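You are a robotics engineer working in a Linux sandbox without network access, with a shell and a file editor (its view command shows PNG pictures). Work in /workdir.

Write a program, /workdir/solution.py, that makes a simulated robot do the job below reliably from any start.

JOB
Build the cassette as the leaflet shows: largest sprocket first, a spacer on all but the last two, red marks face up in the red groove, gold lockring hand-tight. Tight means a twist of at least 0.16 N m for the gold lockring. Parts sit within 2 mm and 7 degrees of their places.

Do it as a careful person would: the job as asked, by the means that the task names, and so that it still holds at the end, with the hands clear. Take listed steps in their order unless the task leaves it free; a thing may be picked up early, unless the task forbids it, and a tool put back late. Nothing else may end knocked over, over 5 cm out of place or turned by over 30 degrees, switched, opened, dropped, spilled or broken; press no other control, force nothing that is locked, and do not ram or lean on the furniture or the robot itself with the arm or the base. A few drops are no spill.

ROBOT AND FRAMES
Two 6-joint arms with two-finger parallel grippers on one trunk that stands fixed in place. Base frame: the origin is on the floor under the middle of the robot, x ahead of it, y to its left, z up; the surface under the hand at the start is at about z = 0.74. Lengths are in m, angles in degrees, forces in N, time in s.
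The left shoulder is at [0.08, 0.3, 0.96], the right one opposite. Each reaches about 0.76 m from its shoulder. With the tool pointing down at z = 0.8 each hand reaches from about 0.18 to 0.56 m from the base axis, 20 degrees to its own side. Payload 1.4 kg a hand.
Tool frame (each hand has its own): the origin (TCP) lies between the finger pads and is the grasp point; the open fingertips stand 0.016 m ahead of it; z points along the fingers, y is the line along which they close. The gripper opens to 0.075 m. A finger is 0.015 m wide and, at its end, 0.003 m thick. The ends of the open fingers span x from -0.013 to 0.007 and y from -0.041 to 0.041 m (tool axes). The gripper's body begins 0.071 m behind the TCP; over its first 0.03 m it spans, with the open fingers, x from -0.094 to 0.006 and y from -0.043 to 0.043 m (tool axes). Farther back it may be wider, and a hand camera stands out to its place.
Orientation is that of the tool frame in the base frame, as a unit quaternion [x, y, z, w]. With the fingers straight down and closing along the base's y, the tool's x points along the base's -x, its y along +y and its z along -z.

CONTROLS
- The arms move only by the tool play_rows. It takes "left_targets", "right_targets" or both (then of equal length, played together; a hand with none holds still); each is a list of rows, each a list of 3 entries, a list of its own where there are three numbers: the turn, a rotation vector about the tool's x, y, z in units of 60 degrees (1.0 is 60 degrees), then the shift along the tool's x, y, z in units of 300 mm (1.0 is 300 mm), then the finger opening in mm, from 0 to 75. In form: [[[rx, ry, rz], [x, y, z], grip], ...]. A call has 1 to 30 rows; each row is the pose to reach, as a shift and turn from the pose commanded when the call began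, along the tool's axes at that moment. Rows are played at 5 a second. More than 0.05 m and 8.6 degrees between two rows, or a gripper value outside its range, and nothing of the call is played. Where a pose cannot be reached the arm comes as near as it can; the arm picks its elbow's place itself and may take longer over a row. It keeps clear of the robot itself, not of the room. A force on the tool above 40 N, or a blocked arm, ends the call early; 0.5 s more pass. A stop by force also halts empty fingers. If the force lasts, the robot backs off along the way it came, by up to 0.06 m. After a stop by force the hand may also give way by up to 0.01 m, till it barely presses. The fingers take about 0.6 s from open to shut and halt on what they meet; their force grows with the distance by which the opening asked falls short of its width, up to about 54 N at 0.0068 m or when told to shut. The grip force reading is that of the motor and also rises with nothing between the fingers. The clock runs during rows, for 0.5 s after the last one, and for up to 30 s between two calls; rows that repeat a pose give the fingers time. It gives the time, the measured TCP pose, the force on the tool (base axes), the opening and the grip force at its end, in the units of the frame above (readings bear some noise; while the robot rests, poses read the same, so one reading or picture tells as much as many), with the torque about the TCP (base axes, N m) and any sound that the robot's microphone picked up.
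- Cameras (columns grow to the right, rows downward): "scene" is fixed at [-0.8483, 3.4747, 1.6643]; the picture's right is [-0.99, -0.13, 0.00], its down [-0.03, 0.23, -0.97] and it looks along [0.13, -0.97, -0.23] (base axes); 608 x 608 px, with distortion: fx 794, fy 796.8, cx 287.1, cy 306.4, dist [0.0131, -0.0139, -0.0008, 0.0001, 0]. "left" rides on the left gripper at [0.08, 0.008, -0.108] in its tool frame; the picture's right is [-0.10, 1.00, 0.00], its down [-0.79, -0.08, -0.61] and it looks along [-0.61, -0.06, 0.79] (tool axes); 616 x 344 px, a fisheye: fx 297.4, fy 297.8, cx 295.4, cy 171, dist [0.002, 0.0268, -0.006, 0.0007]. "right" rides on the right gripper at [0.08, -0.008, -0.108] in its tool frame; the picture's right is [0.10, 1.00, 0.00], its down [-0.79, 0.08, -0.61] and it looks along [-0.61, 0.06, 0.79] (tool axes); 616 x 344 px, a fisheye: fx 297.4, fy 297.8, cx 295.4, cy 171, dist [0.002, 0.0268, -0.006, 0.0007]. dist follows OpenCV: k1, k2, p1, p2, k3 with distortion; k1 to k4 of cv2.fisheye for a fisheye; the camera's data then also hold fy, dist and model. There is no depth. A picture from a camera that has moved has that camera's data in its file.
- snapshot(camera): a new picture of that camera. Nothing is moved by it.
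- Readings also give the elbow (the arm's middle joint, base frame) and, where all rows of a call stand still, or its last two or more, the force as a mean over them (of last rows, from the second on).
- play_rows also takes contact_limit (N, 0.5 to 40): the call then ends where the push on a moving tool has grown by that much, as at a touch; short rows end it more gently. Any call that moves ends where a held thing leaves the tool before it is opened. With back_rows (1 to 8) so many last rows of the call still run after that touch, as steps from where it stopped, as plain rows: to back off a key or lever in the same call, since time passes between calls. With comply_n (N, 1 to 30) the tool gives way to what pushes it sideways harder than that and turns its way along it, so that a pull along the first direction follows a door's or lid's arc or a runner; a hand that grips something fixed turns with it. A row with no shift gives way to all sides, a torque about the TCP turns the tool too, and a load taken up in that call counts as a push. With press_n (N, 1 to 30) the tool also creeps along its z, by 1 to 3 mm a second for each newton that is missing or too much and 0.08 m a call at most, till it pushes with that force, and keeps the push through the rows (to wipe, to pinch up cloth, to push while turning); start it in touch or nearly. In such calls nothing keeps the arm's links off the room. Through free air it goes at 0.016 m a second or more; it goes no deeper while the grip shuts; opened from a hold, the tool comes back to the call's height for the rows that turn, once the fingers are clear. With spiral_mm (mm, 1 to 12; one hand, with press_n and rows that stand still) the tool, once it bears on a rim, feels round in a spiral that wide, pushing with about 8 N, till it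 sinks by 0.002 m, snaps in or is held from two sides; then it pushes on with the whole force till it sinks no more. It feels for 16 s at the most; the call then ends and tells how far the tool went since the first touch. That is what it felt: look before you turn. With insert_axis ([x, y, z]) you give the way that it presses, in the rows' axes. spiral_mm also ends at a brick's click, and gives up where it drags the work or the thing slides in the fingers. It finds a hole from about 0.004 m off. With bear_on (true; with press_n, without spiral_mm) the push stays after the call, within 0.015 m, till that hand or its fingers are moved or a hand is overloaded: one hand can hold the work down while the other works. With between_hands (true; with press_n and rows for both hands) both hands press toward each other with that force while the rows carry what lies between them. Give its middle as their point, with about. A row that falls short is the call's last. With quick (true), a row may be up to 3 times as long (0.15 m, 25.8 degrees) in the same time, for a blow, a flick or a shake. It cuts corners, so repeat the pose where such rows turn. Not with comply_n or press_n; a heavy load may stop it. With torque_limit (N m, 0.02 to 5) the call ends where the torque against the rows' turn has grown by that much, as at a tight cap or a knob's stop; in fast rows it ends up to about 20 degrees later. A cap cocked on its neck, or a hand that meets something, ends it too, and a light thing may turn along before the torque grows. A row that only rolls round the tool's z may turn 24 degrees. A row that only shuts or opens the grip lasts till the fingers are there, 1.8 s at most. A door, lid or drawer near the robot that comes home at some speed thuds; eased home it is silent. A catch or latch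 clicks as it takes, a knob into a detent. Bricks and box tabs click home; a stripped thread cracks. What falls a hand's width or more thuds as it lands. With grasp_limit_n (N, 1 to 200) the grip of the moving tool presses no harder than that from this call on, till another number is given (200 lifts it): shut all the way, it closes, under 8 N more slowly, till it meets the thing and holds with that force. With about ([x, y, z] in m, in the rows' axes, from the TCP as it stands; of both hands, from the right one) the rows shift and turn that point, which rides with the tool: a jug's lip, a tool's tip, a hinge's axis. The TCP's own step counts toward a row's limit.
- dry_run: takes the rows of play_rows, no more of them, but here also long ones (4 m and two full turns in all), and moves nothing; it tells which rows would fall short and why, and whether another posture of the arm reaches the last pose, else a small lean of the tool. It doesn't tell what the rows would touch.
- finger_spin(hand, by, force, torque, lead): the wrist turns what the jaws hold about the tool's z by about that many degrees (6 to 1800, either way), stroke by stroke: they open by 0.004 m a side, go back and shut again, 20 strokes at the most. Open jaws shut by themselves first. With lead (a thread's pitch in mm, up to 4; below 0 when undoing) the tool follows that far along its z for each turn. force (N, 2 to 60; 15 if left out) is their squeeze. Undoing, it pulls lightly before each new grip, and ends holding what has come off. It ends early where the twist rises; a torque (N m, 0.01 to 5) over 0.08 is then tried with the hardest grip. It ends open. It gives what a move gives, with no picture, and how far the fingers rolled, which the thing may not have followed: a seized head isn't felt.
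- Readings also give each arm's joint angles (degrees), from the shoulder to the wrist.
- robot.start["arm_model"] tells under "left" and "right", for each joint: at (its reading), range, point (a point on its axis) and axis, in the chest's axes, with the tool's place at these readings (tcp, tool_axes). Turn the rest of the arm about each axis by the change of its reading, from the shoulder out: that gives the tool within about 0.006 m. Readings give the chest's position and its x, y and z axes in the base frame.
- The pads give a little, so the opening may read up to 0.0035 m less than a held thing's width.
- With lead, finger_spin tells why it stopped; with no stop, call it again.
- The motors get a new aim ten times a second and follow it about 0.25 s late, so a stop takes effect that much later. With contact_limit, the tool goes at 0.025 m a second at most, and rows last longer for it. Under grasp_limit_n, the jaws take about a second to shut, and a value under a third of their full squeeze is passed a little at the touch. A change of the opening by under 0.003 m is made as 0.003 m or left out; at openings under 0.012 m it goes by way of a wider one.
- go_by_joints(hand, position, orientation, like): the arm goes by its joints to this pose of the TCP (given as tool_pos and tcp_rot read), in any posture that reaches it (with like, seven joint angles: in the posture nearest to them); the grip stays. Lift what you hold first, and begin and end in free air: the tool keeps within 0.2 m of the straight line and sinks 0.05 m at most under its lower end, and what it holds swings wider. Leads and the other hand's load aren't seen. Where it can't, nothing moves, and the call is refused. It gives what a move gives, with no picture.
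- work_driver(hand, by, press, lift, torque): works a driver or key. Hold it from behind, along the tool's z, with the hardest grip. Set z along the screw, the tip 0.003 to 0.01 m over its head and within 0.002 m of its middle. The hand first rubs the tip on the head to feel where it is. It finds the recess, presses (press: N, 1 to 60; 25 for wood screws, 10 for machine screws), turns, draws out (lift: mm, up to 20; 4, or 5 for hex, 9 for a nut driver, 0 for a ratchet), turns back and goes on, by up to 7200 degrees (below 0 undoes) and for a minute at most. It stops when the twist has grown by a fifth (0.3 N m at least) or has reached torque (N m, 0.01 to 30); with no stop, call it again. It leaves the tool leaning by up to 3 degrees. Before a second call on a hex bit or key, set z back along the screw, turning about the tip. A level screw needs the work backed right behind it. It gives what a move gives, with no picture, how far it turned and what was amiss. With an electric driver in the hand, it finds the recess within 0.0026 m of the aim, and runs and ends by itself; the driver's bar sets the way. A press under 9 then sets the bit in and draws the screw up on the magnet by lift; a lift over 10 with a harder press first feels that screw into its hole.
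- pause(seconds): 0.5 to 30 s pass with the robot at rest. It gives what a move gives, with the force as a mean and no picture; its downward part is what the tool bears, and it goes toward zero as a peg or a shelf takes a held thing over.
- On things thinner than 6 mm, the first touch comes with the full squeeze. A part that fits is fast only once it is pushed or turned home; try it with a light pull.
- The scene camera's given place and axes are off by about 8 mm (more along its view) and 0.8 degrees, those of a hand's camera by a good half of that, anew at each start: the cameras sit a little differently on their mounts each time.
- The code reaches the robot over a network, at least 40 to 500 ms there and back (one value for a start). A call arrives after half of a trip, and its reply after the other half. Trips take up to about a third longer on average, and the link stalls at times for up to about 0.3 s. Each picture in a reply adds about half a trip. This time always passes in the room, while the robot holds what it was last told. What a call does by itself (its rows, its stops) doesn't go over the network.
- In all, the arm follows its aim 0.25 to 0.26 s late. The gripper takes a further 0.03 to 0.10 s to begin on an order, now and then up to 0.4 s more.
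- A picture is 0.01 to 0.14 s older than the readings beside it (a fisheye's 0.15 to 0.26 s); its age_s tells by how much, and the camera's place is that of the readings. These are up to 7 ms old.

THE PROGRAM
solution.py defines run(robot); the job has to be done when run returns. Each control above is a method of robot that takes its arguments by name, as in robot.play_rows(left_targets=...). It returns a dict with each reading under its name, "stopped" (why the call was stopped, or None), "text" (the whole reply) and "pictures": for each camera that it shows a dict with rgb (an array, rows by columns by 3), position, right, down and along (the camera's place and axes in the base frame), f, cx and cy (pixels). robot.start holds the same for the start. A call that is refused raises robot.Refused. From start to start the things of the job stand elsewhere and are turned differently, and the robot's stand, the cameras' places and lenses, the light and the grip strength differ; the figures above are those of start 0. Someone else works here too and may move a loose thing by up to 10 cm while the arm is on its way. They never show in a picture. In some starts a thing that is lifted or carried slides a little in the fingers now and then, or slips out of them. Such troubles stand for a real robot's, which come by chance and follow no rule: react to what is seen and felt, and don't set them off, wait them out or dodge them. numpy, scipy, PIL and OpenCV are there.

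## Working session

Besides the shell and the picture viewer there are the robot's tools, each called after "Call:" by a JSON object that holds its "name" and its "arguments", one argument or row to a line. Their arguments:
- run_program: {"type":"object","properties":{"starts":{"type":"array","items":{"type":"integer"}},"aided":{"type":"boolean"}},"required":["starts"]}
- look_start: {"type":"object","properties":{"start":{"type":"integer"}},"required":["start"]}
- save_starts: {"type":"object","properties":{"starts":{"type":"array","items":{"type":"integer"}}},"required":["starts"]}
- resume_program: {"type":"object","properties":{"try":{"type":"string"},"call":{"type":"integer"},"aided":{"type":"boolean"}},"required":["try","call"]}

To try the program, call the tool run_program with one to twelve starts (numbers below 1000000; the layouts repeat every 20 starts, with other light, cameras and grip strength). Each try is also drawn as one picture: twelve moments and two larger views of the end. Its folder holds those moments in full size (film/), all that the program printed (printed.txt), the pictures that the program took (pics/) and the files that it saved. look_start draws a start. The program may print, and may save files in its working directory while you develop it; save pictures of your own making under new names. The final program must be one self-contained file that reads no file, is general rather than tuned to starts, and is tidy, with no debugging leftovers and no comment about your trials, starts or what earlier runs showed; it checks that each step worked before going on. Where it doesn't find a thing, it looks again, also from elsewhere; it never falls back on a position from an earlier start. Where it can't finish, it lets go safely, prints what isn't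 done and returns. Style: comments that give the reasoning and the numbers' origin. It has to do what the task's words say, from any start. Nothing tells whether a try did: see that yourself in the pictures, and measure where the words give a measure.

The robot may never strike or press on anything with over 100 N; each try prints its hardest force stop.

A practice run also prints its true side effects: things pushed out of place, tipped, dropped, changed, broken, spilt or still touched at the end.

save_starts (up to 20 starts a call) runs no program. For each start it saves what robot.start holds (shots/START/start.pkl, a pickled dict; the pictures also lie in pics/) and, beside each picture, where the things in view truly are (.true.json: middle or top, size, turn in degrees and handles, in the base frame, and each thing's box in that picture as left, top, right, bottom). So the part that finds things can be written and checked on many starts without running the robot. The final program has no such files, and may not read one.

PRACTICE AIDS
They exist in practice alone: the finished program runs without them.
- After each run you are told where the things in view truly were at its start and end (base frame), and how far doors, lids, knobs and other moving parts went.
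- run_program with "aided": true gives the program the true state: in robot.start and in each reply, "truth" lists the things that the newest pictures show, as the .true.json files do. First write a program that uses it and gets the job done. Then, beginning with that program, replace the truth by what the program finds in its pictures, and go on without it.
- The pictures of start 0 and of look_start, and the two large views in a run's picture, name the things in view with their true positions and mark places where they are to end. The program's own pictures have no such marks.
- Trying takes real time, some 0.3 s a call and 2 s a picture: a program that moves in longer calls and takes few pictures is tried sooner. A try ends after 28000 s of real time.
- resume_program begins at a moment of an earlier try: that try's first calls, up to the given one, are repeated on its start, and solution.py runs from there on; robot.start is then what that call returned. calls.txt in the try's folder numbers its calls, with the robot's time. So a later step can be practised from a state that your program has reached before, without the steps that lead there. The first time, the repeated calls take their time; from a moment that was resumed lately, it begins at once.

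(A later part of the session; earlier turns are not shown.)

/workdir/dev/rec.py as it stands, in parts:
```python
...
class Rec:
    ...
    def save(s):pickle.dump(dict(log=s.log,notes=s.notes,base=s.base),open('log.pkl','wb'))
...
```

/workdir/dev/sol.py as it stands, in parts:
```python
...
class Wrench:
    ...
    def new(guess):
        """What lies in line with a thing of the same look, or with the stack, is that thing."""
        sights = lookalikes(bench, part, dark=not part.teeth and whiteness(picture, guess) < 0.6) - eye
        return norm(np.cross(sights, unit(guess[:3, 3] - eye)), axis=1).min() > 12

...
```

Call:
{"name": "run_program", "arguments": {
  "starts": [133,139,140,141,142,143,144,145,146,147,148,149],
  "aided": false
}}

```text
start 133: the program ran to its end; ended at 1612 s after 608 calls; force stops 0; side effects: none; picture: runs/039_start133/film.png
truly, at the start (base frame, m): thirty-two-tooth sprocket middle [0.536, 0.215, 0.822], turned -90.0 degrees; cassette spacer middle [0.346, 0.092, 0.763], turned -90.0 degrees; twenty-eight-tooth sprocket middle [0.516, -0.275, 0.814], turned -90.0 degrees; cassette spacer middle [0.421, 0.092, 0.763], turned -90.0 degrees; twenty-four-tooth sprocket middle [0.466, 0.215, 0.806], turned -90.0 degrees; cassette spacer middle [0.496, 0.092, 0.763], turned -90.0 degrees; twenty-one-tooth sprocket middle [0.436, -0.275, 0.8], turned -90.0 degrees; cassette spacer middle [0.346, -0.152, 0.763], turned -90.0 degrees; eighteen-tooth sprocket middle [0.401, 0.214, 0.795], turned -90.0 degrees; cassette spacer middle [0.421, -0.152, 0.763], turned -90.0 degrees; sixteen-tooth sprocket middle [0.361, -0.277, 0.791], turned -90.0 degrees; cassette spacer middle [0.496, -0.152, 0.763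], turned -90.0 degrees; fourteen-tooth sprocket middle [0.341, 0.213, 0.787], turned -90.0 degrees; twelve-tooth sprocket middle [0.356, 0.012, 0.764], turned -90.0 degrees; gold lockring middle [0.356, -0.072, 0.764], turned -90.0 degrees; hub stand middle [0.501, -0.03, 0.835], turned -90.0 degrees
truly, at the end (base frame, m): thirty-two-tooth sprocket middle [0.486, -0.064, 0.885], turned 101.0 degrees; twenty-eight-tooth sprocket middle [0.486, -0.064, 0.89], turned 101.0 degrees; twenty-four-tooth sprocket middle [0.486, -0.064, 0.894], turned 101.0 degrees; twenty-one-tooth sprocket middle [0.486, -0.064, 0.899], turned 101.0 degrees; cassette spacer middle [0.486, -0.064, 0.892], turned -71.0 degrees; eighteen-tooth sprocket middle [0.486, -0.064, 0.904], turned 101.0 degrees; sixteen-tooth sprocket middle [0.486, -0.064, 0.908], turned 101.0 degrees; cassette spacer middle [0.487, -0.064, 0.911], turned -117.0 degrees; fourteen-tooth sprocket middle [0.486, -0.064, 0.913], turned 101.0 degrees; twelve-tooth sprocket middle [0.486, -0.064, 0.916], turned 101.0 degrees; gold lockring middle [0.486, -0.064, 0.923], turned -84.0 degrees; red t-shirt middle [0.458, -0.576, 0.77], its own corners (two of the hem, then the upper outer ends) [[0.551, -0.503, 0.743], [0.414, -0.539, 0.742], [0.418, -0.559, 0.754], [0.541, -0.587, 0.741]], the middle of its top edge [0.398, -0.611, 0.745], 19% lying open; hub stand middle [0.486, -0.064, 0.835], turned -79.0 degrees; cassette parts board middle [0.446, -0.032, 0.758], turned -90.0 degrees
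Trying again: the 28-tooth sprocket isn't seen on the stack.
Trying again: the 21-tooth sprocket isn't seen on the stack.
Trying again: the 16-tooth sprocket isn't seen on the stack.
Trying again: the lockring's flange isn't in the fingers.
Trying again: the lockring isn't where it was.
Stopped: the lockring isn't where it was. Not done: the lockring.

start 139: the program ran to its end; ended at 1634 s after 655 calls; force stops 0; side effects: none; picture: runs/039_start139/film.png
truly, at the start (base frame, m): thirty-two-tooth sprocket middle [0.536, 0.215, 0.822], turned -90.0 degrees; cassette spacer middle [0.346, 0.092, 0.763], turned -90.0 degrees; twenty-eight-tooth sprocket middle [0.516, -0.275, 0.814], turned -90.0 degrees; cassette spacer middle [0.421, 0.092, 0.763], turned -90.0 degrees; twenty-four-tooth sprocket middle [0.466, 0.215, 0.806], turned -90.0 degrees; cassette spacer middle [0.496, 0.092, 0.763], turned -90.0 degrees; twenty-one-tooth sprocket middle [0.436, -0.275, 0.8], turned -90.0 degrees; cassette spacer middle [0.346, -0.152, 0.763], turned -90.0 degrees; eighteen-tooth sprocket middle [0.401, 0.214, 0.795], turned -90.0 degrees; cassette spacer middle [0.421, -0.152, 0.763], turned -90.0 degrees; sixteen-tooth sprocket middle [0.361, -0.277, 0.791], turned -90.0 degrees; cassette spacer middle [0.496, -0.152, 0.763], turned -90.0 degrees; fourteen-tooth sprocket middle [0.341, 0.213, 0.787], turned -90.0 degrees; twelve-tooth sprocket middle [0.356, 0.012, 0.764], turned -90.0 degrees; gold lockring middle [0.356, -0.072, 0.764], turned -90.0 degrees; red t-shirt middle [0.458, -0.576, 0.77], its own corners (two of the hem, then the upper outer ends) [[0.551, -0.503, 0.743], [0.414, -0.539, 0.742], [0.418, -0.559, 0.754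], [0.541, -0.587, 0.741]], the middle of its top edge [0.398, -0.611, 0.745], 19% lying open
truly, at the end (base frame, m): thirty-two-tooth sprocket middle [0.501, -0.03, 0.885], turned 90.0 degrees; twenty-eight-tooth sprocket middle [0.501, -0.03, 0.89], turned 90.0 degrees; twenty-four-tooth sprocket middle [0.501, -0.03, 0.894], turned 90.0 degrees; twenty-one-tooth sprocket middle [0.501, -0.03, 0.899], turned 90.0 degrees; eighteen-tooth sprocket middle [0.501, -0.03, 0.904], turned 90.0 degrees; sixteen-tooth sprocket middle [0.501, -0.03, 0.908], turned 90.0 degrees; cassette spacer middle [0.501, -0.03, 0.911], turned -132.0 degrees; fourteen-tooth sprocket middle [0.502, -0.03, 0.913], turned 90.0 degrees; twelve-tooth sprocket middle [0.502, -0.03, 0.916], turned 90.0 degrees; gold lockring middle [0.502, -0.03, 0.918], turned -168.0 degrees; red t-shirt middle [0.458, -0.576, 0.77], its own corners (two of the hem, then the upper outer ends) [[0.551, -0.503, 0.743], [0.414, -0.539, 0.742], [0.418, -0.559, 0.754], [0.541, -0.587, 0.741]], the middle of its top edge [0.398, -0.611, 0.745], 19% lying open; hub stand middle [0.502, -0.03, 0.835], turned -90.0 degrees; cassette parts board middle [0.446, -0.03, 0.758], turned -90.0 degrees
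The cassette is built and its lockring is tight.

start 140: the program ran to its end; ended at 2068 s after 822 calls; force stops 0; side effects: none; picture: runs/039_start140/film.png
truly, at the start (base frame, m): thirty-two-tooth sprocket middle [0.636, 0.265, 0.822], turned -90.0 degrees; cassette spacer middle [0.446, 0.142, 0.763], turned -90.0 degrees; twenty-eight-tooth sprocket middle [0.616, -0.225, 0.814], turned -90.0 degrees; cassette spacer middle [0.521, 0.142, 0.763], turned -90.0 degrees; twenty-four-tooth sprocket middle [0.566, 0.265, 0.806], turned -90.0 degrees; cassette spacer middle [0.596, 0.142, 0.763], turned -90.0 degrees; twenty-one-tooth sprocket middle [0.536, -0.225, 0.8], turned -90.0 degrees; cassette spacer middle [0.446, -0.102, 0.763], turned -90.0 degrees; eighteen-tooth sprocket middle [0.501, 0.264, 0.795], turned -90.0 degrees; cassette spacer middle [0.521, -0.102, 0.763], turned -90.0 degrees; sixteen-tooth sprocket middle [0.461, -0.227, 0.791], turned -90.0 degrees; cassette spacer middle [0.596, -0.102, 0.763], turned -90.0 degrees; fourteen-tooth sprocket middle [0.441, 0.263, 0.787], turned -90.0 degrees; twelve-tooth sprocket middle [0.456, 0.062, 0.764], turned -90.0 degrees; gold lockring middle [0.456, -0.022, 0.764], turned -90.0 degrees; red t-shirt middle [0.558, -0.526, 0.77], its own corners (two of the hem, then the upper outer ends) [[0.651, -0.453, 0.743], [0.514, -0.489, 0.742], [0.518, -0.509, 0.754], [0.641, -0.537, 0.741]], the middle of its top edge [0.498, -0.561, 0.745], 19% lying open
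truly, at the end (base frame, m): thirty-two-tooth sprocket middle [0.591, 0.018, 0.885], turned 90.0 degrees; twenty-eight-tooth sprocket middle [0.591, 0.018, 0.89], turned 90.0 degrees; twenty-four-tooth sprocket middle [0.591, 0.018, 0.894], turned 90.0 degrees; twenty-one-tooth sprocket middle [0.591, 0.018, 0.899], turned 90.0 degrees; eighteen-tooth sprocket middle [0.591, 0.018, 0.904], turned 90.0 degrees; sixteen-tooth sprocket middle [0.591, 0.018, 0.908], turned 90.0 degrees; cassette spacer middle [0.591, 0.018, 0.911], turned -138.0 degrees; fourteen-tooth sprocket middle [0.591, 0.018, 0.913], turned 90.0 degrees; twelve-tooth sprocket middle [0.591, 0.018, 0.916], turned 90.0 degrees; gold lockring middle [0.591, 0.018, 0.918], turned 172.0 degrees; red t-shirt middle [0.558, -0.526, 0.77], its own corners (two of the hem, then the upper outer ends) [[0.651, -0.453, 0.743], [0.514, -0.489, 0.742], [0.518, -0.509, 0.754], [0.641, -0.537, 0.741]], the middle of its top edge [0.498, -0.561, 0.745], 19% lying open
Trying again: the right hand was stopped: stopped in row 5 (right hand): the held thing left the tool; the commanded pose is now the measured one.
Trying again: the right hand was stopped: stopped in row 3 (right hand): the held thing left the tool; the commanded pose is now the measured one.
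The cassette is built and its lockring is tight.

start 141: the program ran to its end; ended at 1774 s after 637 calls; force stops 0; side effects: none; picture: runs/039_start141/film.png
truly, at the start (base frame, m): thirty-two-tooth sprocket middle [0.536, 0.265, 0.822], turned -90.0 degrees; cassette spacer middle [0.346, 0.142, 0.763], turned -90.0 degrees; twenty-eight-tooth sprocket middle [0.516, -0.225, 0.814], turned -90.0 degrees; cassette spacer middle [0.421, 0.142, 0.763], turned -90.0 degrees; twenty-four-tooth sprocket middle [0.466, 0.265, 0.806], turned -90.0 degrees; cassette spacer middle [0.496, 0.142, 0.763], turned -90.0 degrees; twenty-one-tooth sprocket middle [0.436, -0.225, 0.8], turned -90.0 degrees; cassette spacer middle [0.346, -0.102, 0.763], turned -90.0 degrees; eighteen-tooth sprocket middle [0.401, 0.264, 0.795], turned -90.0 degrees; cassette spacer middle [0.421, -0.102, 0.763], turned -90.0 degrees; sixteen-tooth sprocket middle [0.361, -0.227, 0.791], turned -90.0 degrees; cassette spacer middle [0.496, -0.102, 0.763], turned -90.0 degrees; fourteen-tooth sprocket middle [0.341, 0.263, 0.787], turned -90.0 degrees; twelve-tooth sprocket middle [0.356, 0.062, 0.764], turned -90.0 degrees; gold lockring middle [0.356, -0.022, 0.764], turned -90.0 degrees; red t-shirt middle [0.458, -0.526, 0.77], its own corners (two of the hem, then the upper outer ends) [[0.551, -0.453, 0.743], [0.414, -0.489, 0.742], [0.418, -0.509, 0.754], [0.541, -0.537, 0.741]], the middle of its top edge [0.398, -0.561, 0.745], 19% lying open
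truly, at the end (base frame, m): thirty-two-tooth sprocket middle [0.501, 0.02, 0.885], turned 90.0 degrees; twenty-eight-tooth sprocket middle [0.502, 0.02, 0.89], turned 89.0 degrees; twenty-four-tooth sprocket middle [0.501, 0.02, 0.894], turned 89.0 degrees; twenty-one-tooth sprocket middle [0.502, 0.02, 0.899], turned 89.0 degrees; eighteen-tooth sprocket middle [0.502, 0.02, 0.904], turned 89.0 degrees; sixteen-tooth sprocket middle [0.501, 0.02, 0.908], turned 89.0 degrees; cassette spacer middle [0.502, 0.02, 0.911], turned -126.0 degrees; fourteen-tooth sprocket middle [0.502, 0.02, 0.913], turned 90.0 degrees; twelve-tooth sprocket middle [0.502, 0.02, 0.916], turned 90.0 degrees; gold lockring middle [0.502, 0.02, 0.918], turned 159.0 degrees; red t-shirt middle [0.458, -0.526, 0.77], its own corners (two of the hem, then the upper outer ends) [[0.551, -0.453, 0.743], [0.414, -0.489, 0.742], [0.418, -0.509, 0.754], [0.541, -0.537, 0.741]], the middle of its top edge [0.398, -0.561, 0.745], 19% lying open; hub stand middle [0.502, 0.02, 0.835], turned -90.0 degrees; cassette parts board middle [0.446, 0.02, 0.758], turned -90.0 degrees
The cassette is built and its lockring is tight.

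start 142: the program ran to its end; ended at 2006 s after 816 calls; force stops 0; side effects: none; picture: runs/039_start142/film.png
truly, at the start (base frame, m): thirty-two-tooth sprocket middle [0.586, 0.215, 0.822], turned -90.0 degrees; cassette spacer middle [0.396, 0.092, 0.763], turned -90.0 degrees; twenty-eight-tooth sprocket middle [0.566, -0.275, 0.814], turned -90.0 degrees; cassette spacer middle [0.471, 0.092, 0.763], turned -90.0 degrees; twenty-four-tooth sprocket middle [0.516, 0.215, 0.806], turned -90.0 degrees; cassette spacer middle [0.546, 0.092, 0.763], turned -90.0 degrees; twenty-one-tooth sprocket middle [0.486, -0.275, 0.8], turned -90.0 degrees; cassette spacer middle [0.396, -0.152, 0.763], turned -90.0 degrees; eighteen-tooth sprocket middle [0.451, 0.214, 0.795], turned -90.0 degrees; cassette spacer middle [0.471, -0.152, 0.763], turned -90.0 degrees; sixteen-tooth sprocket middle [0.411, -0.277, 0.791], turned -90.0 degrees; cassette spacer middle [0.546, -0.152, 0.763], turned -90.0 degrees; fourteen-tooth sprocket middle [0.391, 0.213, 0.787], turned -90.0 degrees; twelve-tooth sprocket middle [0.406, 0.012, 0.764], turned -90.0 degrees; gold lockring middle [0.406, -0.072, 0.764], turned -90.0 degrees; red t-shirt middle [0.508, -0.576, 0.77], its own corners (two of the hem, then the upper outer ends) [[0.601, -0.503, 0.743], [0.464, -0.539, 0.742], [0.468, -0.559, 0.754], [0.591, -0.587, 0.741]], the middle of its top edge [0.448, -0.611, 0.745], 19% lying open
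truly, at the end (base frame, m): thirty-two-tooth sprocket middle [0.542, -0.03, 0.885], turned 90.0 degrees; twenty-eight-tooth sprocket middle [0.542, -0.03, 0.89], turned 90.0 degrees; twenty-four-tooth sprocket middle [0.542, -0.03, 0.894], turned 90.0 degrees; twenty-one-tooth sprocket middle [0.541, -0.03, 0.899], turned 90.0 degrees; eighteen-tooth sprocket middle [0.541, -0.03, 0.904], turned 90.0 degrees; sixteen-tooth sprocket middle [0.542, -0.03, 0.908], turned 90.0 degrees; cassette spacer middle [0.541, -0.03, 0.911], turned -141.0 degrees; fourteen-tooth sprocket middle [0.541, -0.03, 0.913], turned 90.0 degrees; twelve-tooth sprocket middle [0.541, -0.03, 0.916], turned 90.0 degrees; gold lockring middle [0.542, -0.03, 0.918], turned -162.0 degrees; red t-shirt middle [0.508, -0.576, 0.77], its own corners (two of the hem, then the upper outer ends) [[0.601, -0.503, 0.743], [0.464, -0.539, 0.742], [0.468, -0.559, 0.754], [0.591, -0.587, 0.741]], the middle of its top edge [0.448, -0.611, 0.745], 19% lying open; hub stand middle [0.542, -0.03, 0.835], turned -90.0 degrees; cassette parts board middle [0.487, -0.03, 0.758], turned -90.0 degrees
Trying again: the lockring's flange isn't in the fingers.
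The cassette is built and its lockring is tight.

start 143: the program ran to its end; ended at 1670 s after 661 calls; force stops 0; side effects: none; picture: runs/039_start143/film.png
truly, at the start (base frame, m): thirty-two-tooth sprocket middle [0.536, 0.215, 0.822], turned -90.0 degrees; cassette spacer middle [0.346, 0.092, 0.763], turned -90.0 degrees; twenty-eight-tooth sprocket middle [0.516, -0.275, 0.814], turned -90.0 degrees; cassette spacer middle [0.421, 0.092, 0.763], turned -90.0 degrees; twenty-four-tooth sprocket middle [0.466, 0.215, 0.806], turned -90.0 degrees; cassette spacer middle [0.496, 0.092, 0.763], turned -90.0 degrees; twenty-one-tooth sprocket middle [0.436, -0.275, 0.8], turned -90.0 degrees; cassette spacer middle [0.346, -0.152, 0.763], turned -90.0 degrees; eighteen-tooth sprocket middle [0.401, 0.214, 0.795], turned -90.0 degrees; cassette spacer middle [0.421, -0.152, 0.763], turned -90.0 degrees; sixteen-tooth sprocket middle [0.361, -0.277, 0.791], turned -90.0 degrees; cassette spacer middle [0.496, -0.152, 0.763], turned -90.0 degrees; fourteen-tooth sprocket middle [0.341, 0.213, 0.787], turned -90.0 degrees; twelve-tooth sprocket middle [0.356, 0.012, 0.764], turned -90.0 degrees; gold lockring middle [0.356, -0.072, 0.764], turned -90.0 degrees; hub stand middle [0.501, -0.03, 0.835], turned -90.0 degrees
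truly, at the end (base frame, m): thirty-two-tooth sprocket middle [0.501, -0.03, 0.885], turned 90.0 degrees; twenty-eight-tooth sprocket middle [0.501, -0.03, 0.89], turned 90.0 degrees; twenty-four-tooth sprocket middle [0.501, -0.03, 0.894], turned 90.0 degrees; twenty-one-tooth sprocket middle [0.501, -0.03, 0.899], turned 90.0 degrees; eighteen-tooth sprocket middle [0.501, -0.03, 0.904], turned 90.0 degrees; sixteen-tooth sprocket middle [0.501, -0.03, 0.908], turned 90.0 degrees; fourteen-tooth sprocket middle [0.501, -0.03, 0.913], turned 90.0 degrees; twelve-tooth sprocket middle [0.501, -0.03, 0.916], turned 90.0 degrees; gold lockring middle [0.501, -0.03, 0.918], turned -164.0 degrees; red t-shirt middle [0.458, -0.576, 0.77], its own corners (two of the hem, then the upper outer ends) [[0.551, -0.503, 0.743], [0.414, -0.539, 0.742], [0.418, -0.559, 0.754], [0.541, -0.587, 0.741]], the middle of its top edge [0.398, -0.611, 0.745], 19% lying open; hub stand middle [0.501, -0.03, 0.835], turned -90.0 degrees; cassette parts board middle [0.446, -0.03, 0.758], turned -90.0 degrees
Trying again: the spacer isn't in the fingers.
The cassette is built and its lockring is tight.

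start 144: the program ran to its end; ended at 2873 s after 1014 calls; force stops 0; side effects: none; picture: runs/039_start144/film.png
truly, at the start (base frame, m): thirty-two-tooth sprocket middle [0.636, 0.265, 0.822], turned -90.0 degrees; cassette spacer middle [0.446, 0.142, 0.763], turned -90.0 degrees; twenty-eight-tooth sprocket middle [0.616, -0.225, 0.814], turned -90.0 degrees; cassette spacer middle [0.521, 0.142, 0.763], turned -90.0 degrees; twenty-four-tooth sprocket middle [0.566, 0.265, 0.806], turned -90.0 degrees; cassette spacer middle [0.596, 0.142, 0.763], turned -90.0 degrees; twenty-one-tooth sprocket middle [0.536, -0.225, 0.8], turned -90.0 degrees; cassette spacer middle [0.446, -0.102, 0.763], turned -90.0 degrees; eighteen-tooth sprocket middle [0.501, 0.264, 0.795], turned -90.0 degrees; cassette spacer middle [0.521, -0.102, 0.763], turned -90.0 degrees; sixteen-tooth sprocket middle [0.461, -0.227, 0.791], turned -90.0 degrees; cassette spacer middle [0.596, -0.102, 0.763], turned -90.0 degrees; fourteen-tooth sprocket middle [0.441, 0.263, 0.787], turned -90.0 degrees; twelve-tooth sprocket middle [0.456, 0.062, 0.764], turned -90.0 degrees; gold lockring middle [0.456, -0.022, 0.764], turned -90.0 degrees; red t-shirt middle [0.558, -0.526, 0.77], its own corners (two of the hem, then the upper outer ends) [[0.651, -0.453, 0.743], [0.514, -0.489, 0.742], [0.518, -0.509, 0.754], [0.641, -0.537, 0.741]], the middle of its top edge [0.498, -0.561, 0.745], 19% lying open
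truly, at the end (base frame, m): thirty-two-tooth sprocket middle [0.592, 0.02, 0.885], turned 89.0 degrees; twenty-eight-tooth sprocket middle [0.592, 0.02, 0.89], turned 90.0 degrees; twenty-four-tooth sprocket middle [0.592, 0.02, 0.894], turned 90.0 degrees; twenty-one-tooth sprocket middle [0.592, 0.02, 0.899], turned 90.0 degrees; eighteen-tooth sprocket middle [0.592, 0.02, 0.904], turned 90.0 degrees; sixteen-tooth sprocket middle [0.592, 0.02, 0.908], turned 90.0 degrees; fourteen-tooth sprocket middle [0.592, 0.02, 0.913], turned 90.0 degrees; twelve-tooth sprocket middle [0.592, 0.02, 0.916], turned 90.0 degrees; gold lockring middle [0.592, 0.02, 0.918], turned 171.0 degrees; red t-shirt middle [0.558, -0.526, 0.77], its own corners (two of the hem, then the upper outer ends) [[0.651, -0.453, 0.743], [0.514, -0.489, 0.742], [0.518, -0.509, 0.754], [0.641, -0.537, 0.741]], the middle of its top edge [0.498, -0.561, 0.745], 19% lying open
Trying again: the spacer isn't on its peg.
Trying again: the spacer isn't on its peg.
Trying again: the spacer had to be drawn into the open.
Trying again: the spacer had to be drawn into the open.
Trying again: the spacer had to be drawn into the open.
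Trying again: the spacer had to be drawn into the open.
Trying again: the spacer doesn't go onto the hub.
Trying again: the spacer doesn't go onto the hub.
Trying again: the spacer doesn't go onto the hub.
Trying again: the left hand was stopped: stopped in row 4 (left hand): the held thing left the tool; the commanded pose is now the measured one.
Trying again: the right hand was stopped: stopped in row 4 (right hand): the held thing left the tool; the commanded pose is now the measured one.
The cassette is built and its lockring is tight.

start 145: the program ran to its end; ended at 1785 s after 636 calls; force stops 0; side effects: none; picture: runs/039_start145/film.png
truly, at the start (base frame, m): thirty-two-tooth sprocket middle [0.536, 0.265, 0.822], turned -90.0 degrees; cassette spacer middle [0.346, 0.142, 0.763], turned -90.0 degrees; twenty-eight-tooth sprocket middle [0.516, -0.225, 0.814], turned -90.0 degrees; cassette spacer middle [0.421, 0.142, 0.763], turned -90.0 degrees; twenty-four-tooth sprocket middle [0.466, 0.265, 0.806], turned -90.0 degrees; cassette spacer middle [0.496, 0.142, 0.763], turned -90.0 degrees; twenty-one-tooth sprocket middle [0.436, -0.225, 0.8], turned -90.0 degrees; cassette spacer middle [0.346, -0.102, 0.763], turned -90.0 degrees; eighteen-tooth sprocket middle [0.401, 0.264, 0.795], turned -90.0 degrees; cassette spacer middle [0.421, -0.102, 0.763], turned -90.0 degrees; sixteen-tooth sprocket middle [0.361, -0.227, 0.791], turned -90.0 degrees; cassette spacer middle [0.496, -0.102, 0.763], turned -90.0 degrees; fourteen-tooth sprocket middle [0.341, 0.263, 0.787], turned -90.0 degrees; twelve-tooth sprocket middle [0.356, 0.062, 0.764], turned -90.0 degrees; gold lockring middle [0.356, -0.022, 0.764],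 turned -90.0 degrees; red t-shirt middle [0.458, -0.526, 0.77], its own corners (two of the hem, then the upper outer ends) [[0.551, -0.453, 0.743], [0.414, -0.489, 0.742], [0.418, -0.509, 0.754], [0.541, -0.537, 0.741]], the middle of its top edge [0.398, -0.561, 0.745], 19% lying open
truly, at the end (base frame, m): thirty-two-tooth sprocket middle [0.501, 0.02, 0.885], turned 90.0 degrees; twenty-eight-tooth sprocket middle [0.501, 0.02, 0.89], turned 90.0 degrees; twenty-four-tooth sprocket middle [0.501, 0.02, 0.894], turned 89.0 degrees; twenty-one-tooth sprocket middle [0.501, 0.02, 0.899], turned 90.0 degrees; eighteen-tooth sprocket middle [0.501, 0.02, 0.904], turned 89.0 degrees; sixteen-tooth sprocket middle [0.501, 0.02, 0.908], turned 89.0 degrees; cassette spacer middle [0.501, 0.02, 0.911], turned -128.0 degrees; fourteen-tooth sprocket middle [0.501, 0.02, 0.913], turned 90.0 degrees; twelve-tooth sprocket middle [0.501, 0.02, 0.916], turned 90.0 degrees; gold lockring middle [0.501, 0.02, 0.918], turned 171.0 degrees; red t-shirt middle [0.458, -0.526, 0.77], its own corners (two of the hem, then the upper outer ends) [[0.551, -0.453, 0.743], [0.414, -0.489, 0.742], [0.418, -0.509, 0.754], [0.541, -0.537, 0.741]], the middle of its top edge [0.398, -0.561, 0.745], 19% lying open; hub stand middle [0.501, 0.02, 0.835], turned -90.0 degrees; cassette parts board middle [0.446, 0.02, 0.758], turned -90.0 degrees
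The cassette is built and its lockring is tight.

start 146: the program ran to its end; ended at 1951 s after 718 calls; force stops 0; side effects: none; picture: runs/039_start146/film.png
truly, at the start (base frame, m): thirty-two-tooth sprocket middle [0.586, 0.215, 0.822], turned -90.0 degrees; cassette spacer middle [0.396, 0.092, 0.763], turned -90.0 degrees; twenty-eight-tooth sprocket middle [0.566, -0.275, 0.814], turned -90.0 degrees; cassette spacer middle [0.471, 0.092, 0.763], turned -90.0 degrees; twenty-four-tooth sprocket middle [0.516, 0.215, 0.806], turned -90.0 degrees; cassette spacer middle [0.546, 0.092, 0.763], turned -90.0 degrees; twenty-one-tooth sprocket middle [0.486, -0.275, 0.8], turned -90.0 degrees; cassette spacer middle [0.396, -0.152, 0.763], turned -90.0 degrees; eighteen-tooth sprocket middle [0.451, 0.214, 0.795], turned -90.0 degrees; cassette spacer middle [0.471, -0.152, 0.763], turned -90.0 degrees; sixteen-tooth sprocket middle [0.411, -0.277, 0.791], turned -90.0 degrees; cassette spacer middle [0.546, -0.152, 0.763], turned -90.0 degrees; fourteen-tooth sprocket middle [0.391, 0.213, 0.787], turned -90.0 degrees; twelve-tooth sprocket middle [0.406, 0.012, 0.764], turned -90.0 degrees; gold lockring middle [0.406, -0.072, 0.764], turned -90.0 degrees; red t-shirt middle [0.508, -0.576, 0.77], its own corners (two of the hem, then the upper outer ends) [[0.601, -0.503, 0.743], [0.464, -0.539, 0.742], [0.468, -0.559, 0.754], [0.591, -0.587, 0.741]], the middle of its top edge [0.448, -0.611, 0.745], 19% lying open
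truly, at the end (base frame, m): thirty-two-tooth sprocket middle [0.546, -0.032, 0.885], turned 90.0 degrees; cassette spacer middle [0.47, -0.076, 0.753], turned -65.0 degrees; twenty-eight-tooth sprocket middle [0.545, -0.032, 0.887], turned 90.0 degrees; twenty-four-tooth sprocket middle [0.546, -0.032, 0.891], turned 90.0 degrees; twenty-one-tooth sprocket middle [0.545, -0.032, 0.896], turned 89.0 degrees; eighteen-tooth sprocket middle [0.546, -0.032, 0.901], turned 90.0 degrees; sixteen-tooth sprocket middle [0.545, -0.032, 0.905], turned 90.0 degrees; fourteen-tooth sprocket middle [0.545, -0.032, 0.91], turned 90.0 degrees; twelve-tooth sprocket middle [0.545, -0.032, 0.913], turned 90.0 degrees; gold lockring middle [0.546, -0.032, 0.918], turned -180.0 degrees; red t-shirt middle [0.508, -0.576, 0.77], its own corners (two of the hem, then the upper outer ends) [[0.601, -0.503, 0.743], [0.464, -0.539, 0.742], [0.468, -0.559, 0.754], [0.591, -0.587, 0.741]], the middle of its top edge [0.448, -0.611, 0.745], 19% lying open; hub stand middle [0.546, -0.032, 0.835], turned -90.0 degrees; cassette parts board middle [0.491, -0.032, 0.758], turned -90.0 degrees
Trying again: the spacer has left the fingers.
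The cassette is built and its lockring is tight.

start 147: the program ran to its end; ended at 1555 s after 612 calls; force stops 0; side effects: none; picture: runs/039_start147/film.png
truly, at the start (base frame, m): thirty-two-tooth sprocket middle [0.536, 0.215, 0.822], turned -90.0 degrees; cassette spacer middle [0.346, 0.092, 0.763], turned -90.0 degrees; twenty-eight-tooth sprocket middle [0.516, -0.275, 0.814], turned -90.0 degrees; cassette spacer middle [0.421, 0.092, 0.763], turned -90.0 degrees; twenty-four-tooth sprocket middle [0.466, 0.215, 0.806], turned -90.0 degrees; cassette spacer middle [0.496, 0.092, 0.763], turned -90.0 degrees; twenty-one-tooth sprocket middle [0.436, -0.275, 0.8], turned -90.0 degrees; cassette spacer middle [0.346, -0.152, 0.763], turned -90.0 degrees; eighteen-tooth sprocket middle [0.401, 0.214, 0.795], turned -90.0 degrees; cassette spacer middle [0.421, -0.152, 0.763], turned -90.0 degrees; sixteen-tooth sprocket middle [0.361, -0.277, 0.791], turned -90.0 degrees; cassette spacer middle [0.496, -0.152, 0.763], turned -90.0 degrees; fourteen-tooth sprocket middle [0.341, 0.213, 0.787], turned -90.0 degrees; twelve-tooth sprocket middle [0.356, 0.012, 0.764], turned -90.0 degrees; gold lockring middle [0.356, -0.072, 0.764], turned -90.0 degrees; red t-shirt middle [0.458, -0.576, 0.77], its own corners (two of the hem, then the upper outer ends) [[0.551, -0.503, 0.743], [0.414, -0.539, 0.742], [0.418, -0.559, 0.754], [0.541, -0.587, 0.741]], the middle of its top edge [0.398, -0.611, 0.745], 19% lying open
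truly, at the end (base frame, m): thirty-two-tooth sprocket middle [0.502, -0.029, 0.885], turned 90.0 degrees; twenty-eight-tooth sprocket middle [0.502, -0.029, 0.89], turned 90.0 degrees; twenty-four-tooth sprocket middle [0.502, -0.029, 0.894], turned 90.0 degrees; twenty-one-tooth sprocket middle [0.502, -0.03, 0.899], turned 90.0 degrees; eighteen-tooth sprocket middle [0.502, -0.03, 0.904], turned 89.0 degrees; sixteen-tooth sprocket middle [0.502, -0.03, 0.908], turned 89.0 degrees; cassette spacer middle [0.502, -0.03, 0.911], turned -139.0 degrees; fourteen-tooth sprocket middle [0.502, -0.03, 0.913], turned 90.0 degrees; twelve-tooth sprocket middle [0.502, -0.03, 0.916], turned 90.0 degrees; gold lockring middle [0.502, -0.029, 0.918], turned 179.0 degrees; red t-shirt middle [0.458, -0.576, 0.77], its own corners (two of the hem, then the upper outer ends) [[0.551, -0.503, 0.743], [0.414, -0.539, 0.742], [0.418, -0.559, 0.754], [0.541, -0.587, 0.741]], the middle of its top edge [0.398, -0.611, 0.745], 19% lying open; hub stand middle [0.502, -0.029, 0.835], turned -90.0 degrees; cassette parts board middle [0.447, -0.03, 0.758], turned -90.0 degrees
The cassette is built and its lockring is tight.

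start 148: the program ran to its end; ended at 7028 s after 2362 calls; force stops 0; side effects: cs spacer on the floor; picture: runs/039_start148/film.png
truly, at the start (base frame, m): thirty-two-tooth sprocket middle [0.536, 0.265, 0.822], turned -90.0 degrees; cassette spacer middle [0.346, 0.142, 0.763], turned -90.0 degrees; twenty-eight-tooth sprocket middle [0.516, -0.225, 0.814], turned -90.0 degrees; cassette spacer middle [0.421, 0.142, 0.763], turned -90.0 degrees; twenty-four-tooth sprocket middle [0.466, 0.265, 0.806], turned -90.0 degrees; cassette spacer middle [0.496, 0.142, 0.763], turned -90.0 degrees; twenty-one-tooth sprocket middle [0.436, -0.225, 0.8], turned -90.0 degrees; cassette spacer middle [0.346, -0.102, 0.763], turned -90.0 degrees; eighteen-tooth sprocket middle [0.401, 0.264, 0.795], turned -90.0 degrees; cassette spacer middle [0.421, -0.102, 0.763], turned -90.0 degrees; sixteen-tooth sprocket middle [0.361, -0.227, 0.791], turned -90.0 degrees; cassette spacer middle [0.496, -0.102, 0.763], turned -90.0 degrees; fourteen-tooth sprocket middle [0.341, 0.263, 0.787], turned -90.0 degrees; twelve-tooth sprocket middle [0.356, 0.062, 0.764], turned -90.0 degrees; gold lockring middle [0.356, -0.022, 0.764], turned -90.0 degrees; red t-shirt middle [0.458, -0.526, 0.77], its own corners (two of the hem, then the upper outer ends) [[0.551, -0.453, 0.743], [0.414, -0.489, 0.742], [0.418, -0.509, 0.754], [0.541, -0.537, 0.741]], the middle of its top edge [0.398, -0.561, 0.745], 19% lying open
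truly, at the end (base frame, m): thirty-two-tooth sprocket middle [0.501, 0.02, 0.885], turned 89.0 degrees; twenty-eight-tooth sprocket middle [0.501, 0.02, 0.89], turned 89.0 degrees; twenty-four-tooth sprocket middle [0.501, 0.02, 0.894], turned 89.0 degrees; twenty-one-tooth sprocket middle [0.501, 0.02, 0.899], turned 89.0 degrees; eighteen-tooth sprocket middle [0.501, 0.02, 0.904], turned 89.0 degrees; sixteen-tooth sprocket middle [0.501, 0.02, 0.908], turned 89.0 degrees; fourteen-tooth sprocket middle [0.341, 0.263, 0.787], turned -90.0 degrees; gold lockring middle [0.356, -0.022, 0.764], turned -90.0 degrees; red t-shirt middle [0.458, -0.526, 0.769], its own corners (two of the hem, then the upper outer ends) [[0.551, -0.453, 0.743], [0.414, -0.489, 0.742], [0.418, -0.509, 0.754], [0.541, -0.537, 0.741]], the middle of its top edge [0.398, -0.561, 0.745], 19% lying open; hub stand middle [0.501, 0.02, 0.835], turned -90.0 degrees; cassette parts board middle [0.446, 0.02, 0.758], turned -90.0 degrees
 again: the right hand was stopped: stopped in row 11 (right hand): the held thing left the tool; the commanded pose is now the measured one.
Trying again: the right hand was stopped: stopped in row 9 (right hand): the held thing left the tool; the commanded pose is now the measured one.
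Trying again: the spacer isn't on its peg.
Trying again: the right hand was stopped: stopped in row 9 (right hand): the held thing left the tool; the commanded pose is now the measured one.
Trying again: the right hand was stopped: stopped in row 7 (right hand): the held thing left the tool; the commanded pose is now the measured one.
Trying again: the right hand was stopped: stopped in row 9 (right hand): the held thing left the tool; the commanded pose is now the measured one.
Trying again: the right hand was stopped: stopped in row 7 (right hand): the held thing left the tool; the commanded pose is now the measured one.
Trying again: the right hand was stopped: stopped in row 7 (right hand): the held thing left the tool; the commanded pose is now the measured one.
Trying again: the right hand was stopped: stopped in row 7 (right hand): the held thing left the tool; the commanded pose is now the measured one.
Trying again: the spacer isn't in the fingers.
Trying again: the right hand was stopped: stopped in row 3 (right hand): the held thing left the tool; the commanded pose is now the measured one.
Trying again: the spacer isn't on its peg.
Trying again: the right hand was stopped: stopped in row 8 (right hand): the held thing left the tool; the commanded pose is now the measured one.
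Trying again: the right hand was stopped: stopped in row 9 (right hand): the held thing left the tool; the commanded pose is now the measured one.
Trying again: the right hand was stopped: stopped in row 8 (right hand): the held thing left the tool; the commanded pose is now the measured one.
Trying again: the right hand was stopped: stopped in row 12 (right hand): the held thing left the tool; the commanded pose is now the measured one.
Trying again: the right hand was stopped: stopped in row 8 (right hand): the held thing left the tool; the commanded pose is now the measured one.
Trying again: the spacer isn't on its peg.
Trying again: the right hand was stopped: stopped in row 12 (right hand): the held thing left the tool; the commanded pose is now the measured one.
Stopped: the spacer couldn't be put on. Not done: its spacer, the 14-tooth sprocket, the smallest sprocket, the lockring.

start 149: the program ran to its end; ended at 2058 s after 871 calls; force stops 0; side effects: none; picture: runs/039_start149/film.png
truly, at the start (base frame, m): thirty-two-tooth sprocket middle [0.586, 0.215, 0.822], turned -90.0 degrees; cassette spacer middle [0.396, 0.092, 0.763], turned -90.0 degrees; twenty-eight-tooth sprocket middle [0.566, -0.275, 0.814], turned -90.0 degrees; cassette spacer middle [0.471, 0.092, 0.763], turned -90.0 degrees; twenty-four-tooth sprocket middle [0.516, 0.215, 0.806], turned -90.0 degrees; cassette spacer middle [0.546, 0.092, 0.763], turned -90.0 degrees; twenty-one-tooth sprocket middle [0.486, -0.275, 0.8], turned -90.0 degrees; cassette spacer middle [0.396, -0.152, 0.763], turned -90.0 degrees; eighteen-tooth sprocket middle [0.451, 0.214, 0.795], turned -90.0 degrees; cassette spacer middle [0.471, -0.152, 0.763], turned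 -90.0 degrees; sixteen-tooth sprocket middle [0.411, -0.277, 0.791], turned -90.0 degrees; cassette spacer middle [0.546, -0.152, 0.763], turned -90.0 degrees; fourteen-tooth sprocket middle [0.391, 0.213, 0.787], turned -90.0 degrees; twelve-tooth sprocket middle [0.406, 0.012, 0.764], turned -90.0 degrees; gold lockring middle [0.406, -0.072, 0.764], turned -90.0 degrees; red t-shirt middle [0.508, -0.576, 0.77], its own corners (two of the hem, then the upper outer ends) [[0.601, -0.503, 0.743], [0.464, -0.539, 0.742], [0.468, -0.559, 0.754], [0.591, -0.587, 0.741]], the middle of its top edge [0.448, -0.611, 0.745], 19% lying open
truly, at the end (base frame, m): thirty-two-tooth sprocket middle [0.539, -0.029, 0.885], turned 87.0 degrees; twenty-eight-tooth sprocket middle [0.539, -0.029, 0.89], turned 87.0 degrees; twenty-four-tooth sprocket middle [0.539, -0.029, 0.894], turned 87.0 degrees; twenty-one-tooth sprocket middle [0.539, -0.029, 0.899], turned 87.0 degrees; cassette spacer middle [0.539, -0.029, 0.892], turned -87.0 degrees; eighteen-tooth sprocket middle [0.539, -0.029, 0.904], turned 87.0 degrees; sixteen-tooth sprocket middle [0.539, -0.029, 0.908], turned 87.0 degrees; cassette spacer middle [0.539, -0.029, 0.911], turned -132.0 degrees; fourteen-tooth sprocket middle [0.539, -0.029, 0.913], turned 87.0 degrees; twelve-tooth sprocket middle [0.539, -0.029, 0.916], turned 87.0 degrees; gold lockring middle [0.539, -0.029, 0.918], turned -171.0 degrees; red t-shirt middle [0.508, -0.576, 0.77], its own corners (two of the hem, then the upper outer ends) [[0.601, -0.503, 0.743], [0.464, -0.539, 0.742], [0.468, -0.559, 0.754], [0.591, -0.587, 0.741]], the middle of its top edge [0.448, -0.611, 0.745], 19% lying open; hub stand middle [0.539, -0.029,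 0.835], turned -93.0 degrees; cassette parts board middle [0.487, -0.03, 0.758], turned -90.0 degrees
Trying again: the 21-tooth sprocket isn't seen on the stack.
Trying again: the lockring's flange isn't in the fingers.
The cassette is built and its lockring is tight.
```

```bash
cd /workdir
for s in 146 133 148; do echo $s; ls runs/039_start$s/pics/*.png | sed 's/.*\///;s/.png//' | sort -n | tr '\n' ' ' | cut -c1-$([ $s = 133 ] && echo 4000 || echo 700) | tail -c 700; echo; done; head -c 600 runs/039_start148/printed.txt; echo; grep -c . runs/039_start148/printed.txt; cut -c1-60 runs/039_start148/printed.txt | sort | uniq -c
```

```text
146
00_left 000_right 000_scene 005_left 007_left 012_right 015_right 017_left 020_left 022_left 025_left 027_left 030_left 032_left 035_left 039_left 042_left 049_right 051_right 054_right 056_right 059_right 061_right 064_right 066_right 070_right 073_right 120_right 122_right 127_left 142_left 144_left 158_right 162_right 165_right 171_right 173_left 187_right 190_right 192_right 195_right 198_right 201_right 203_right 206_right 216_left 219_right 234_left 238_left 241_left 244_left 247_left 252_left 254_right 267_left 270_left 272_left 278_left 280_left 293_right 296_right 299_right 305_right 307_left 319_right 322_right 324_right 329_right 331_right 343_left 346_left 349_left 354_left 356_

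133
t 264_right 266_right 271_right 273_right 285_left 289_left 292_left 295_left 298_left 303_left 310_left 314_right 316_right 329_left 332_left 335_left 340_left 342_left 355_right 358_right 361_right 366_right 369_left 381_right 384_right 387_right 392_right 394_right 406_left 409_left 412_left 417_left 423_left 428_right 430_right 439_left 442_left 444_left 450_left 452_left 463_right 467_right 470_right 475_right 479_left 492_right 494_right 496_right 498_right 501_right 504_right 509_right 513_right 523_left 525_left 527_left 529_left 531_left 533_left 536_left 538_left 540_left 542_left 544_left 546_left 550_left 553_left 556_left 651_left 653_left 658_right 662_left 664_left 668_right 

148
00_left 000_right 000_scene 005_left 007_left 012_right 015_right 017_left 020_left 022_left 025_left 027_left 030_left 032_left 035_left 039_left 042_left 049_right 051_right 054_right 056_right 059_right 061_right 064_right 066_right 070_right 073_right 080_left 082_left 084_left 087_left 089_left 091_left 094_left 096_left 100_left 102_left 108_right 110_right 113_right 115_right 117_right 119_right 122_right 124_right 128_right 130_right 136_left 153_left 163_left 166_left 182_right 185_right 189_right 194_right 196_left 211_right 214_right 216_right 222_right 224_right 239_left 242_left 245_left 248_left 252_left 257_left 259_right 272_left 275_left 278_left 283_left 285_left 298_left 

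Looking again: not all sprockets were seen in their racks.
Trying again: the left hand was stopped: stopped in row 8 (left hand): the held thing left the tool; the commanded pose is now the measured one.
Trying again: the 24-tooth sprocket isn't in its rack.
Trying again: the right hand was stopped on its way: stopped in row 18 (right hand): the held thing left the tool; the commanded pose is now the measured one.
Trying again: the right hand was stopped: stopped in row 7 (right hand): the held thing left the tool; the commanded pose is now the measured one.
Trying again: the right hand was st
35
      1 Looking again: not all sprockets were seen in their racks.
      1 Stopped: the spacer couldn't be put on. Not done: its spacer
      1 Trying again: the 24-tooth sprocket isn't in its rack.
      1 Trying again: the left hand was stopped: stopped in row 8 (l
      1 Trying again: the right hand was stopped on its way: stopped
      2 Trying again: the right hand was stopped: stopped in row 11 
      3 Trying again: the right hand was stopped: stopped in row 12 
      1 Trying again: the right hand was stopped: stopped in row 3 (
      8 Trying again: the right hand was stopped: stopped in row 7 (
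      6 Trying again: the right hand was stopped: stopped in row 8 (
      6 Trying again: the right hand was stopped: stopped in row 9 (
      1 Trying again: the spacer isn't in the fingers.
      3 Trying again: the spacer isn't on its peg.
```

```bash
cd /workdir; python - <<'E'
from PIL import Image,ImageDraw
import glob
def sheet(items,out):
    W=Image.new('RGB',(616*2,344*((len(items)+1)//2)))
    for i,(s,n) in enumerate(items):
        im=Image.open(f'runs/039_start{s}/pics/{n}.png').convert('RGB').resize((616,344));ImageDraw.Draw(im).text((5,5),f'{s} {n}',fill='yellow');W.paste(im,(616*(i%2),344*(i//2)))
    W.save(out)
sheet([(146,n) for n in ['173_left','190_right','203_right','206_right','216_left','219_right']],'view/s146.png')
L=sorted(glob.glob('runs/039_start148/pics/*.png'),key=lambda p:int(p.split('/')[-1].split('_')[0]))
L=[p.split('/')[-1][:-4] for p in L];print(len(L),L[100:175],L[-16:])
sheet([(133,n) for n in ['556_left','651_left','653_left','658_right']]+[(148,L[-2]),(148,L[-1])],'view/s133c.png')
E
grep -n "has left the fingers" -B22 -A6 src/k_hub.py | grep -v "#D$" | cut -c1-170
```

```text
659 ['433_left', '435_left', '447_right', '450_right', '453_right', '458_right', '460_left', '473_right', '476_right', '478_right', '483_right', '485_right', '499_right', '501_right', '505_right', '515_left', '526_right', '529_right', '532_right', '538_right', '540_right', '551_left', '562_left', '566_right', '570_left', '572_left', '576_right', '578_right', '582_left', '585_left', '589_right', '591_right', '595_left', '597_left', '601_right', '605_left', '607_left', '612_right', '614_right', '617_right', '631_right', '635_left', '637_left', '642_right', '644_right', '646_right', '650_left', '654_right', '656_right', '658_right', '662_left', '664_left',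 '669_right', '671_right', '675_left', '677_left', '681_right', '683_right', '685_right', '700_left', '704_right', '708_left', '710_left', '714_right', '716_right', '720_left', '722_left', '726_right', '729_right', '733_left', '735_left', '739_right', '743_left', '745_left', '749_right'] ['2393_left', '2395_left', '2399_right', '2401_right', '2405_left', '2407_left', '2411_right', '2413_right', '2418_left', '2420_left', '2424_right', '2428_left', '2430_left', '2434_right', '2436_right', '2439_right']
93-    # Half of the black spacer is lost against the black hub.
94-    return inverse(hub) @ found if support > (0.45 if part.teeth else 0.28) else None
95-
96-
97-def enter(bench, part, hub, path, entered):
98-    """Get the held part started on the hub. Returns how the hand trails its command in free air."""
99-    arm, planned = part.arm, part.grip
100-    bench.room.travel(arm, posture_for(arm, in_reach(arm, over_hub(bench, part, 25))), 12, 25)
101-    for turn in (0, 0, -2.5, 2.5, -4, 4):
102-        arm.slide(arm.led(in_reach(arm, over_hub(bench, part, 7))), speed=5)
103-        seen, lag = see_held(bench, part, hub, True), arm.lag()
104-        if seen is None:
105-            raise Trouble(f"the {part.name} isn't seen in the fingers")
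106-        # What the camera shows corrects both the grip and what is left of the arm's errors.
107-        bench.carry(part, arm, inverse(bench.board.hub @ seen) @ arm.true(), True)
108-        if norm(difference(part.grip, planned)[3:]) > 18:
109-            part.ready = serves(bench, arm, part, part.grip)
110-            raise Trouble(f"the {part.name} has swung in the fingers")
111-        steps = np.multiply(path, (1, 1, 1, 1, part.teeth > 0)) + (0, 0, 0, 0, turn)
112-        arm.try_slide(*[arm.led(in_reach(arm, over_hub(bench, part, *step)), lag) for step in steps], speed=2.5)
113-        if not arm.holds():
114:            raise Trouble(f"the {part.name} has left the fingers")
115-        seen = see_held(bench, part, hub)
117-        # A hand that only rests on the hub sinks by 4 mm at most.
118-        if above_hub(bench, part)[2] < -7 or seen is not None and entered(seen):
119-            return lag
120-        arm.slide(*[arm.led(in_reach(arm, over_hub(bench, part, rise)), lag) for rise in (5, 20)], speed=5)
```

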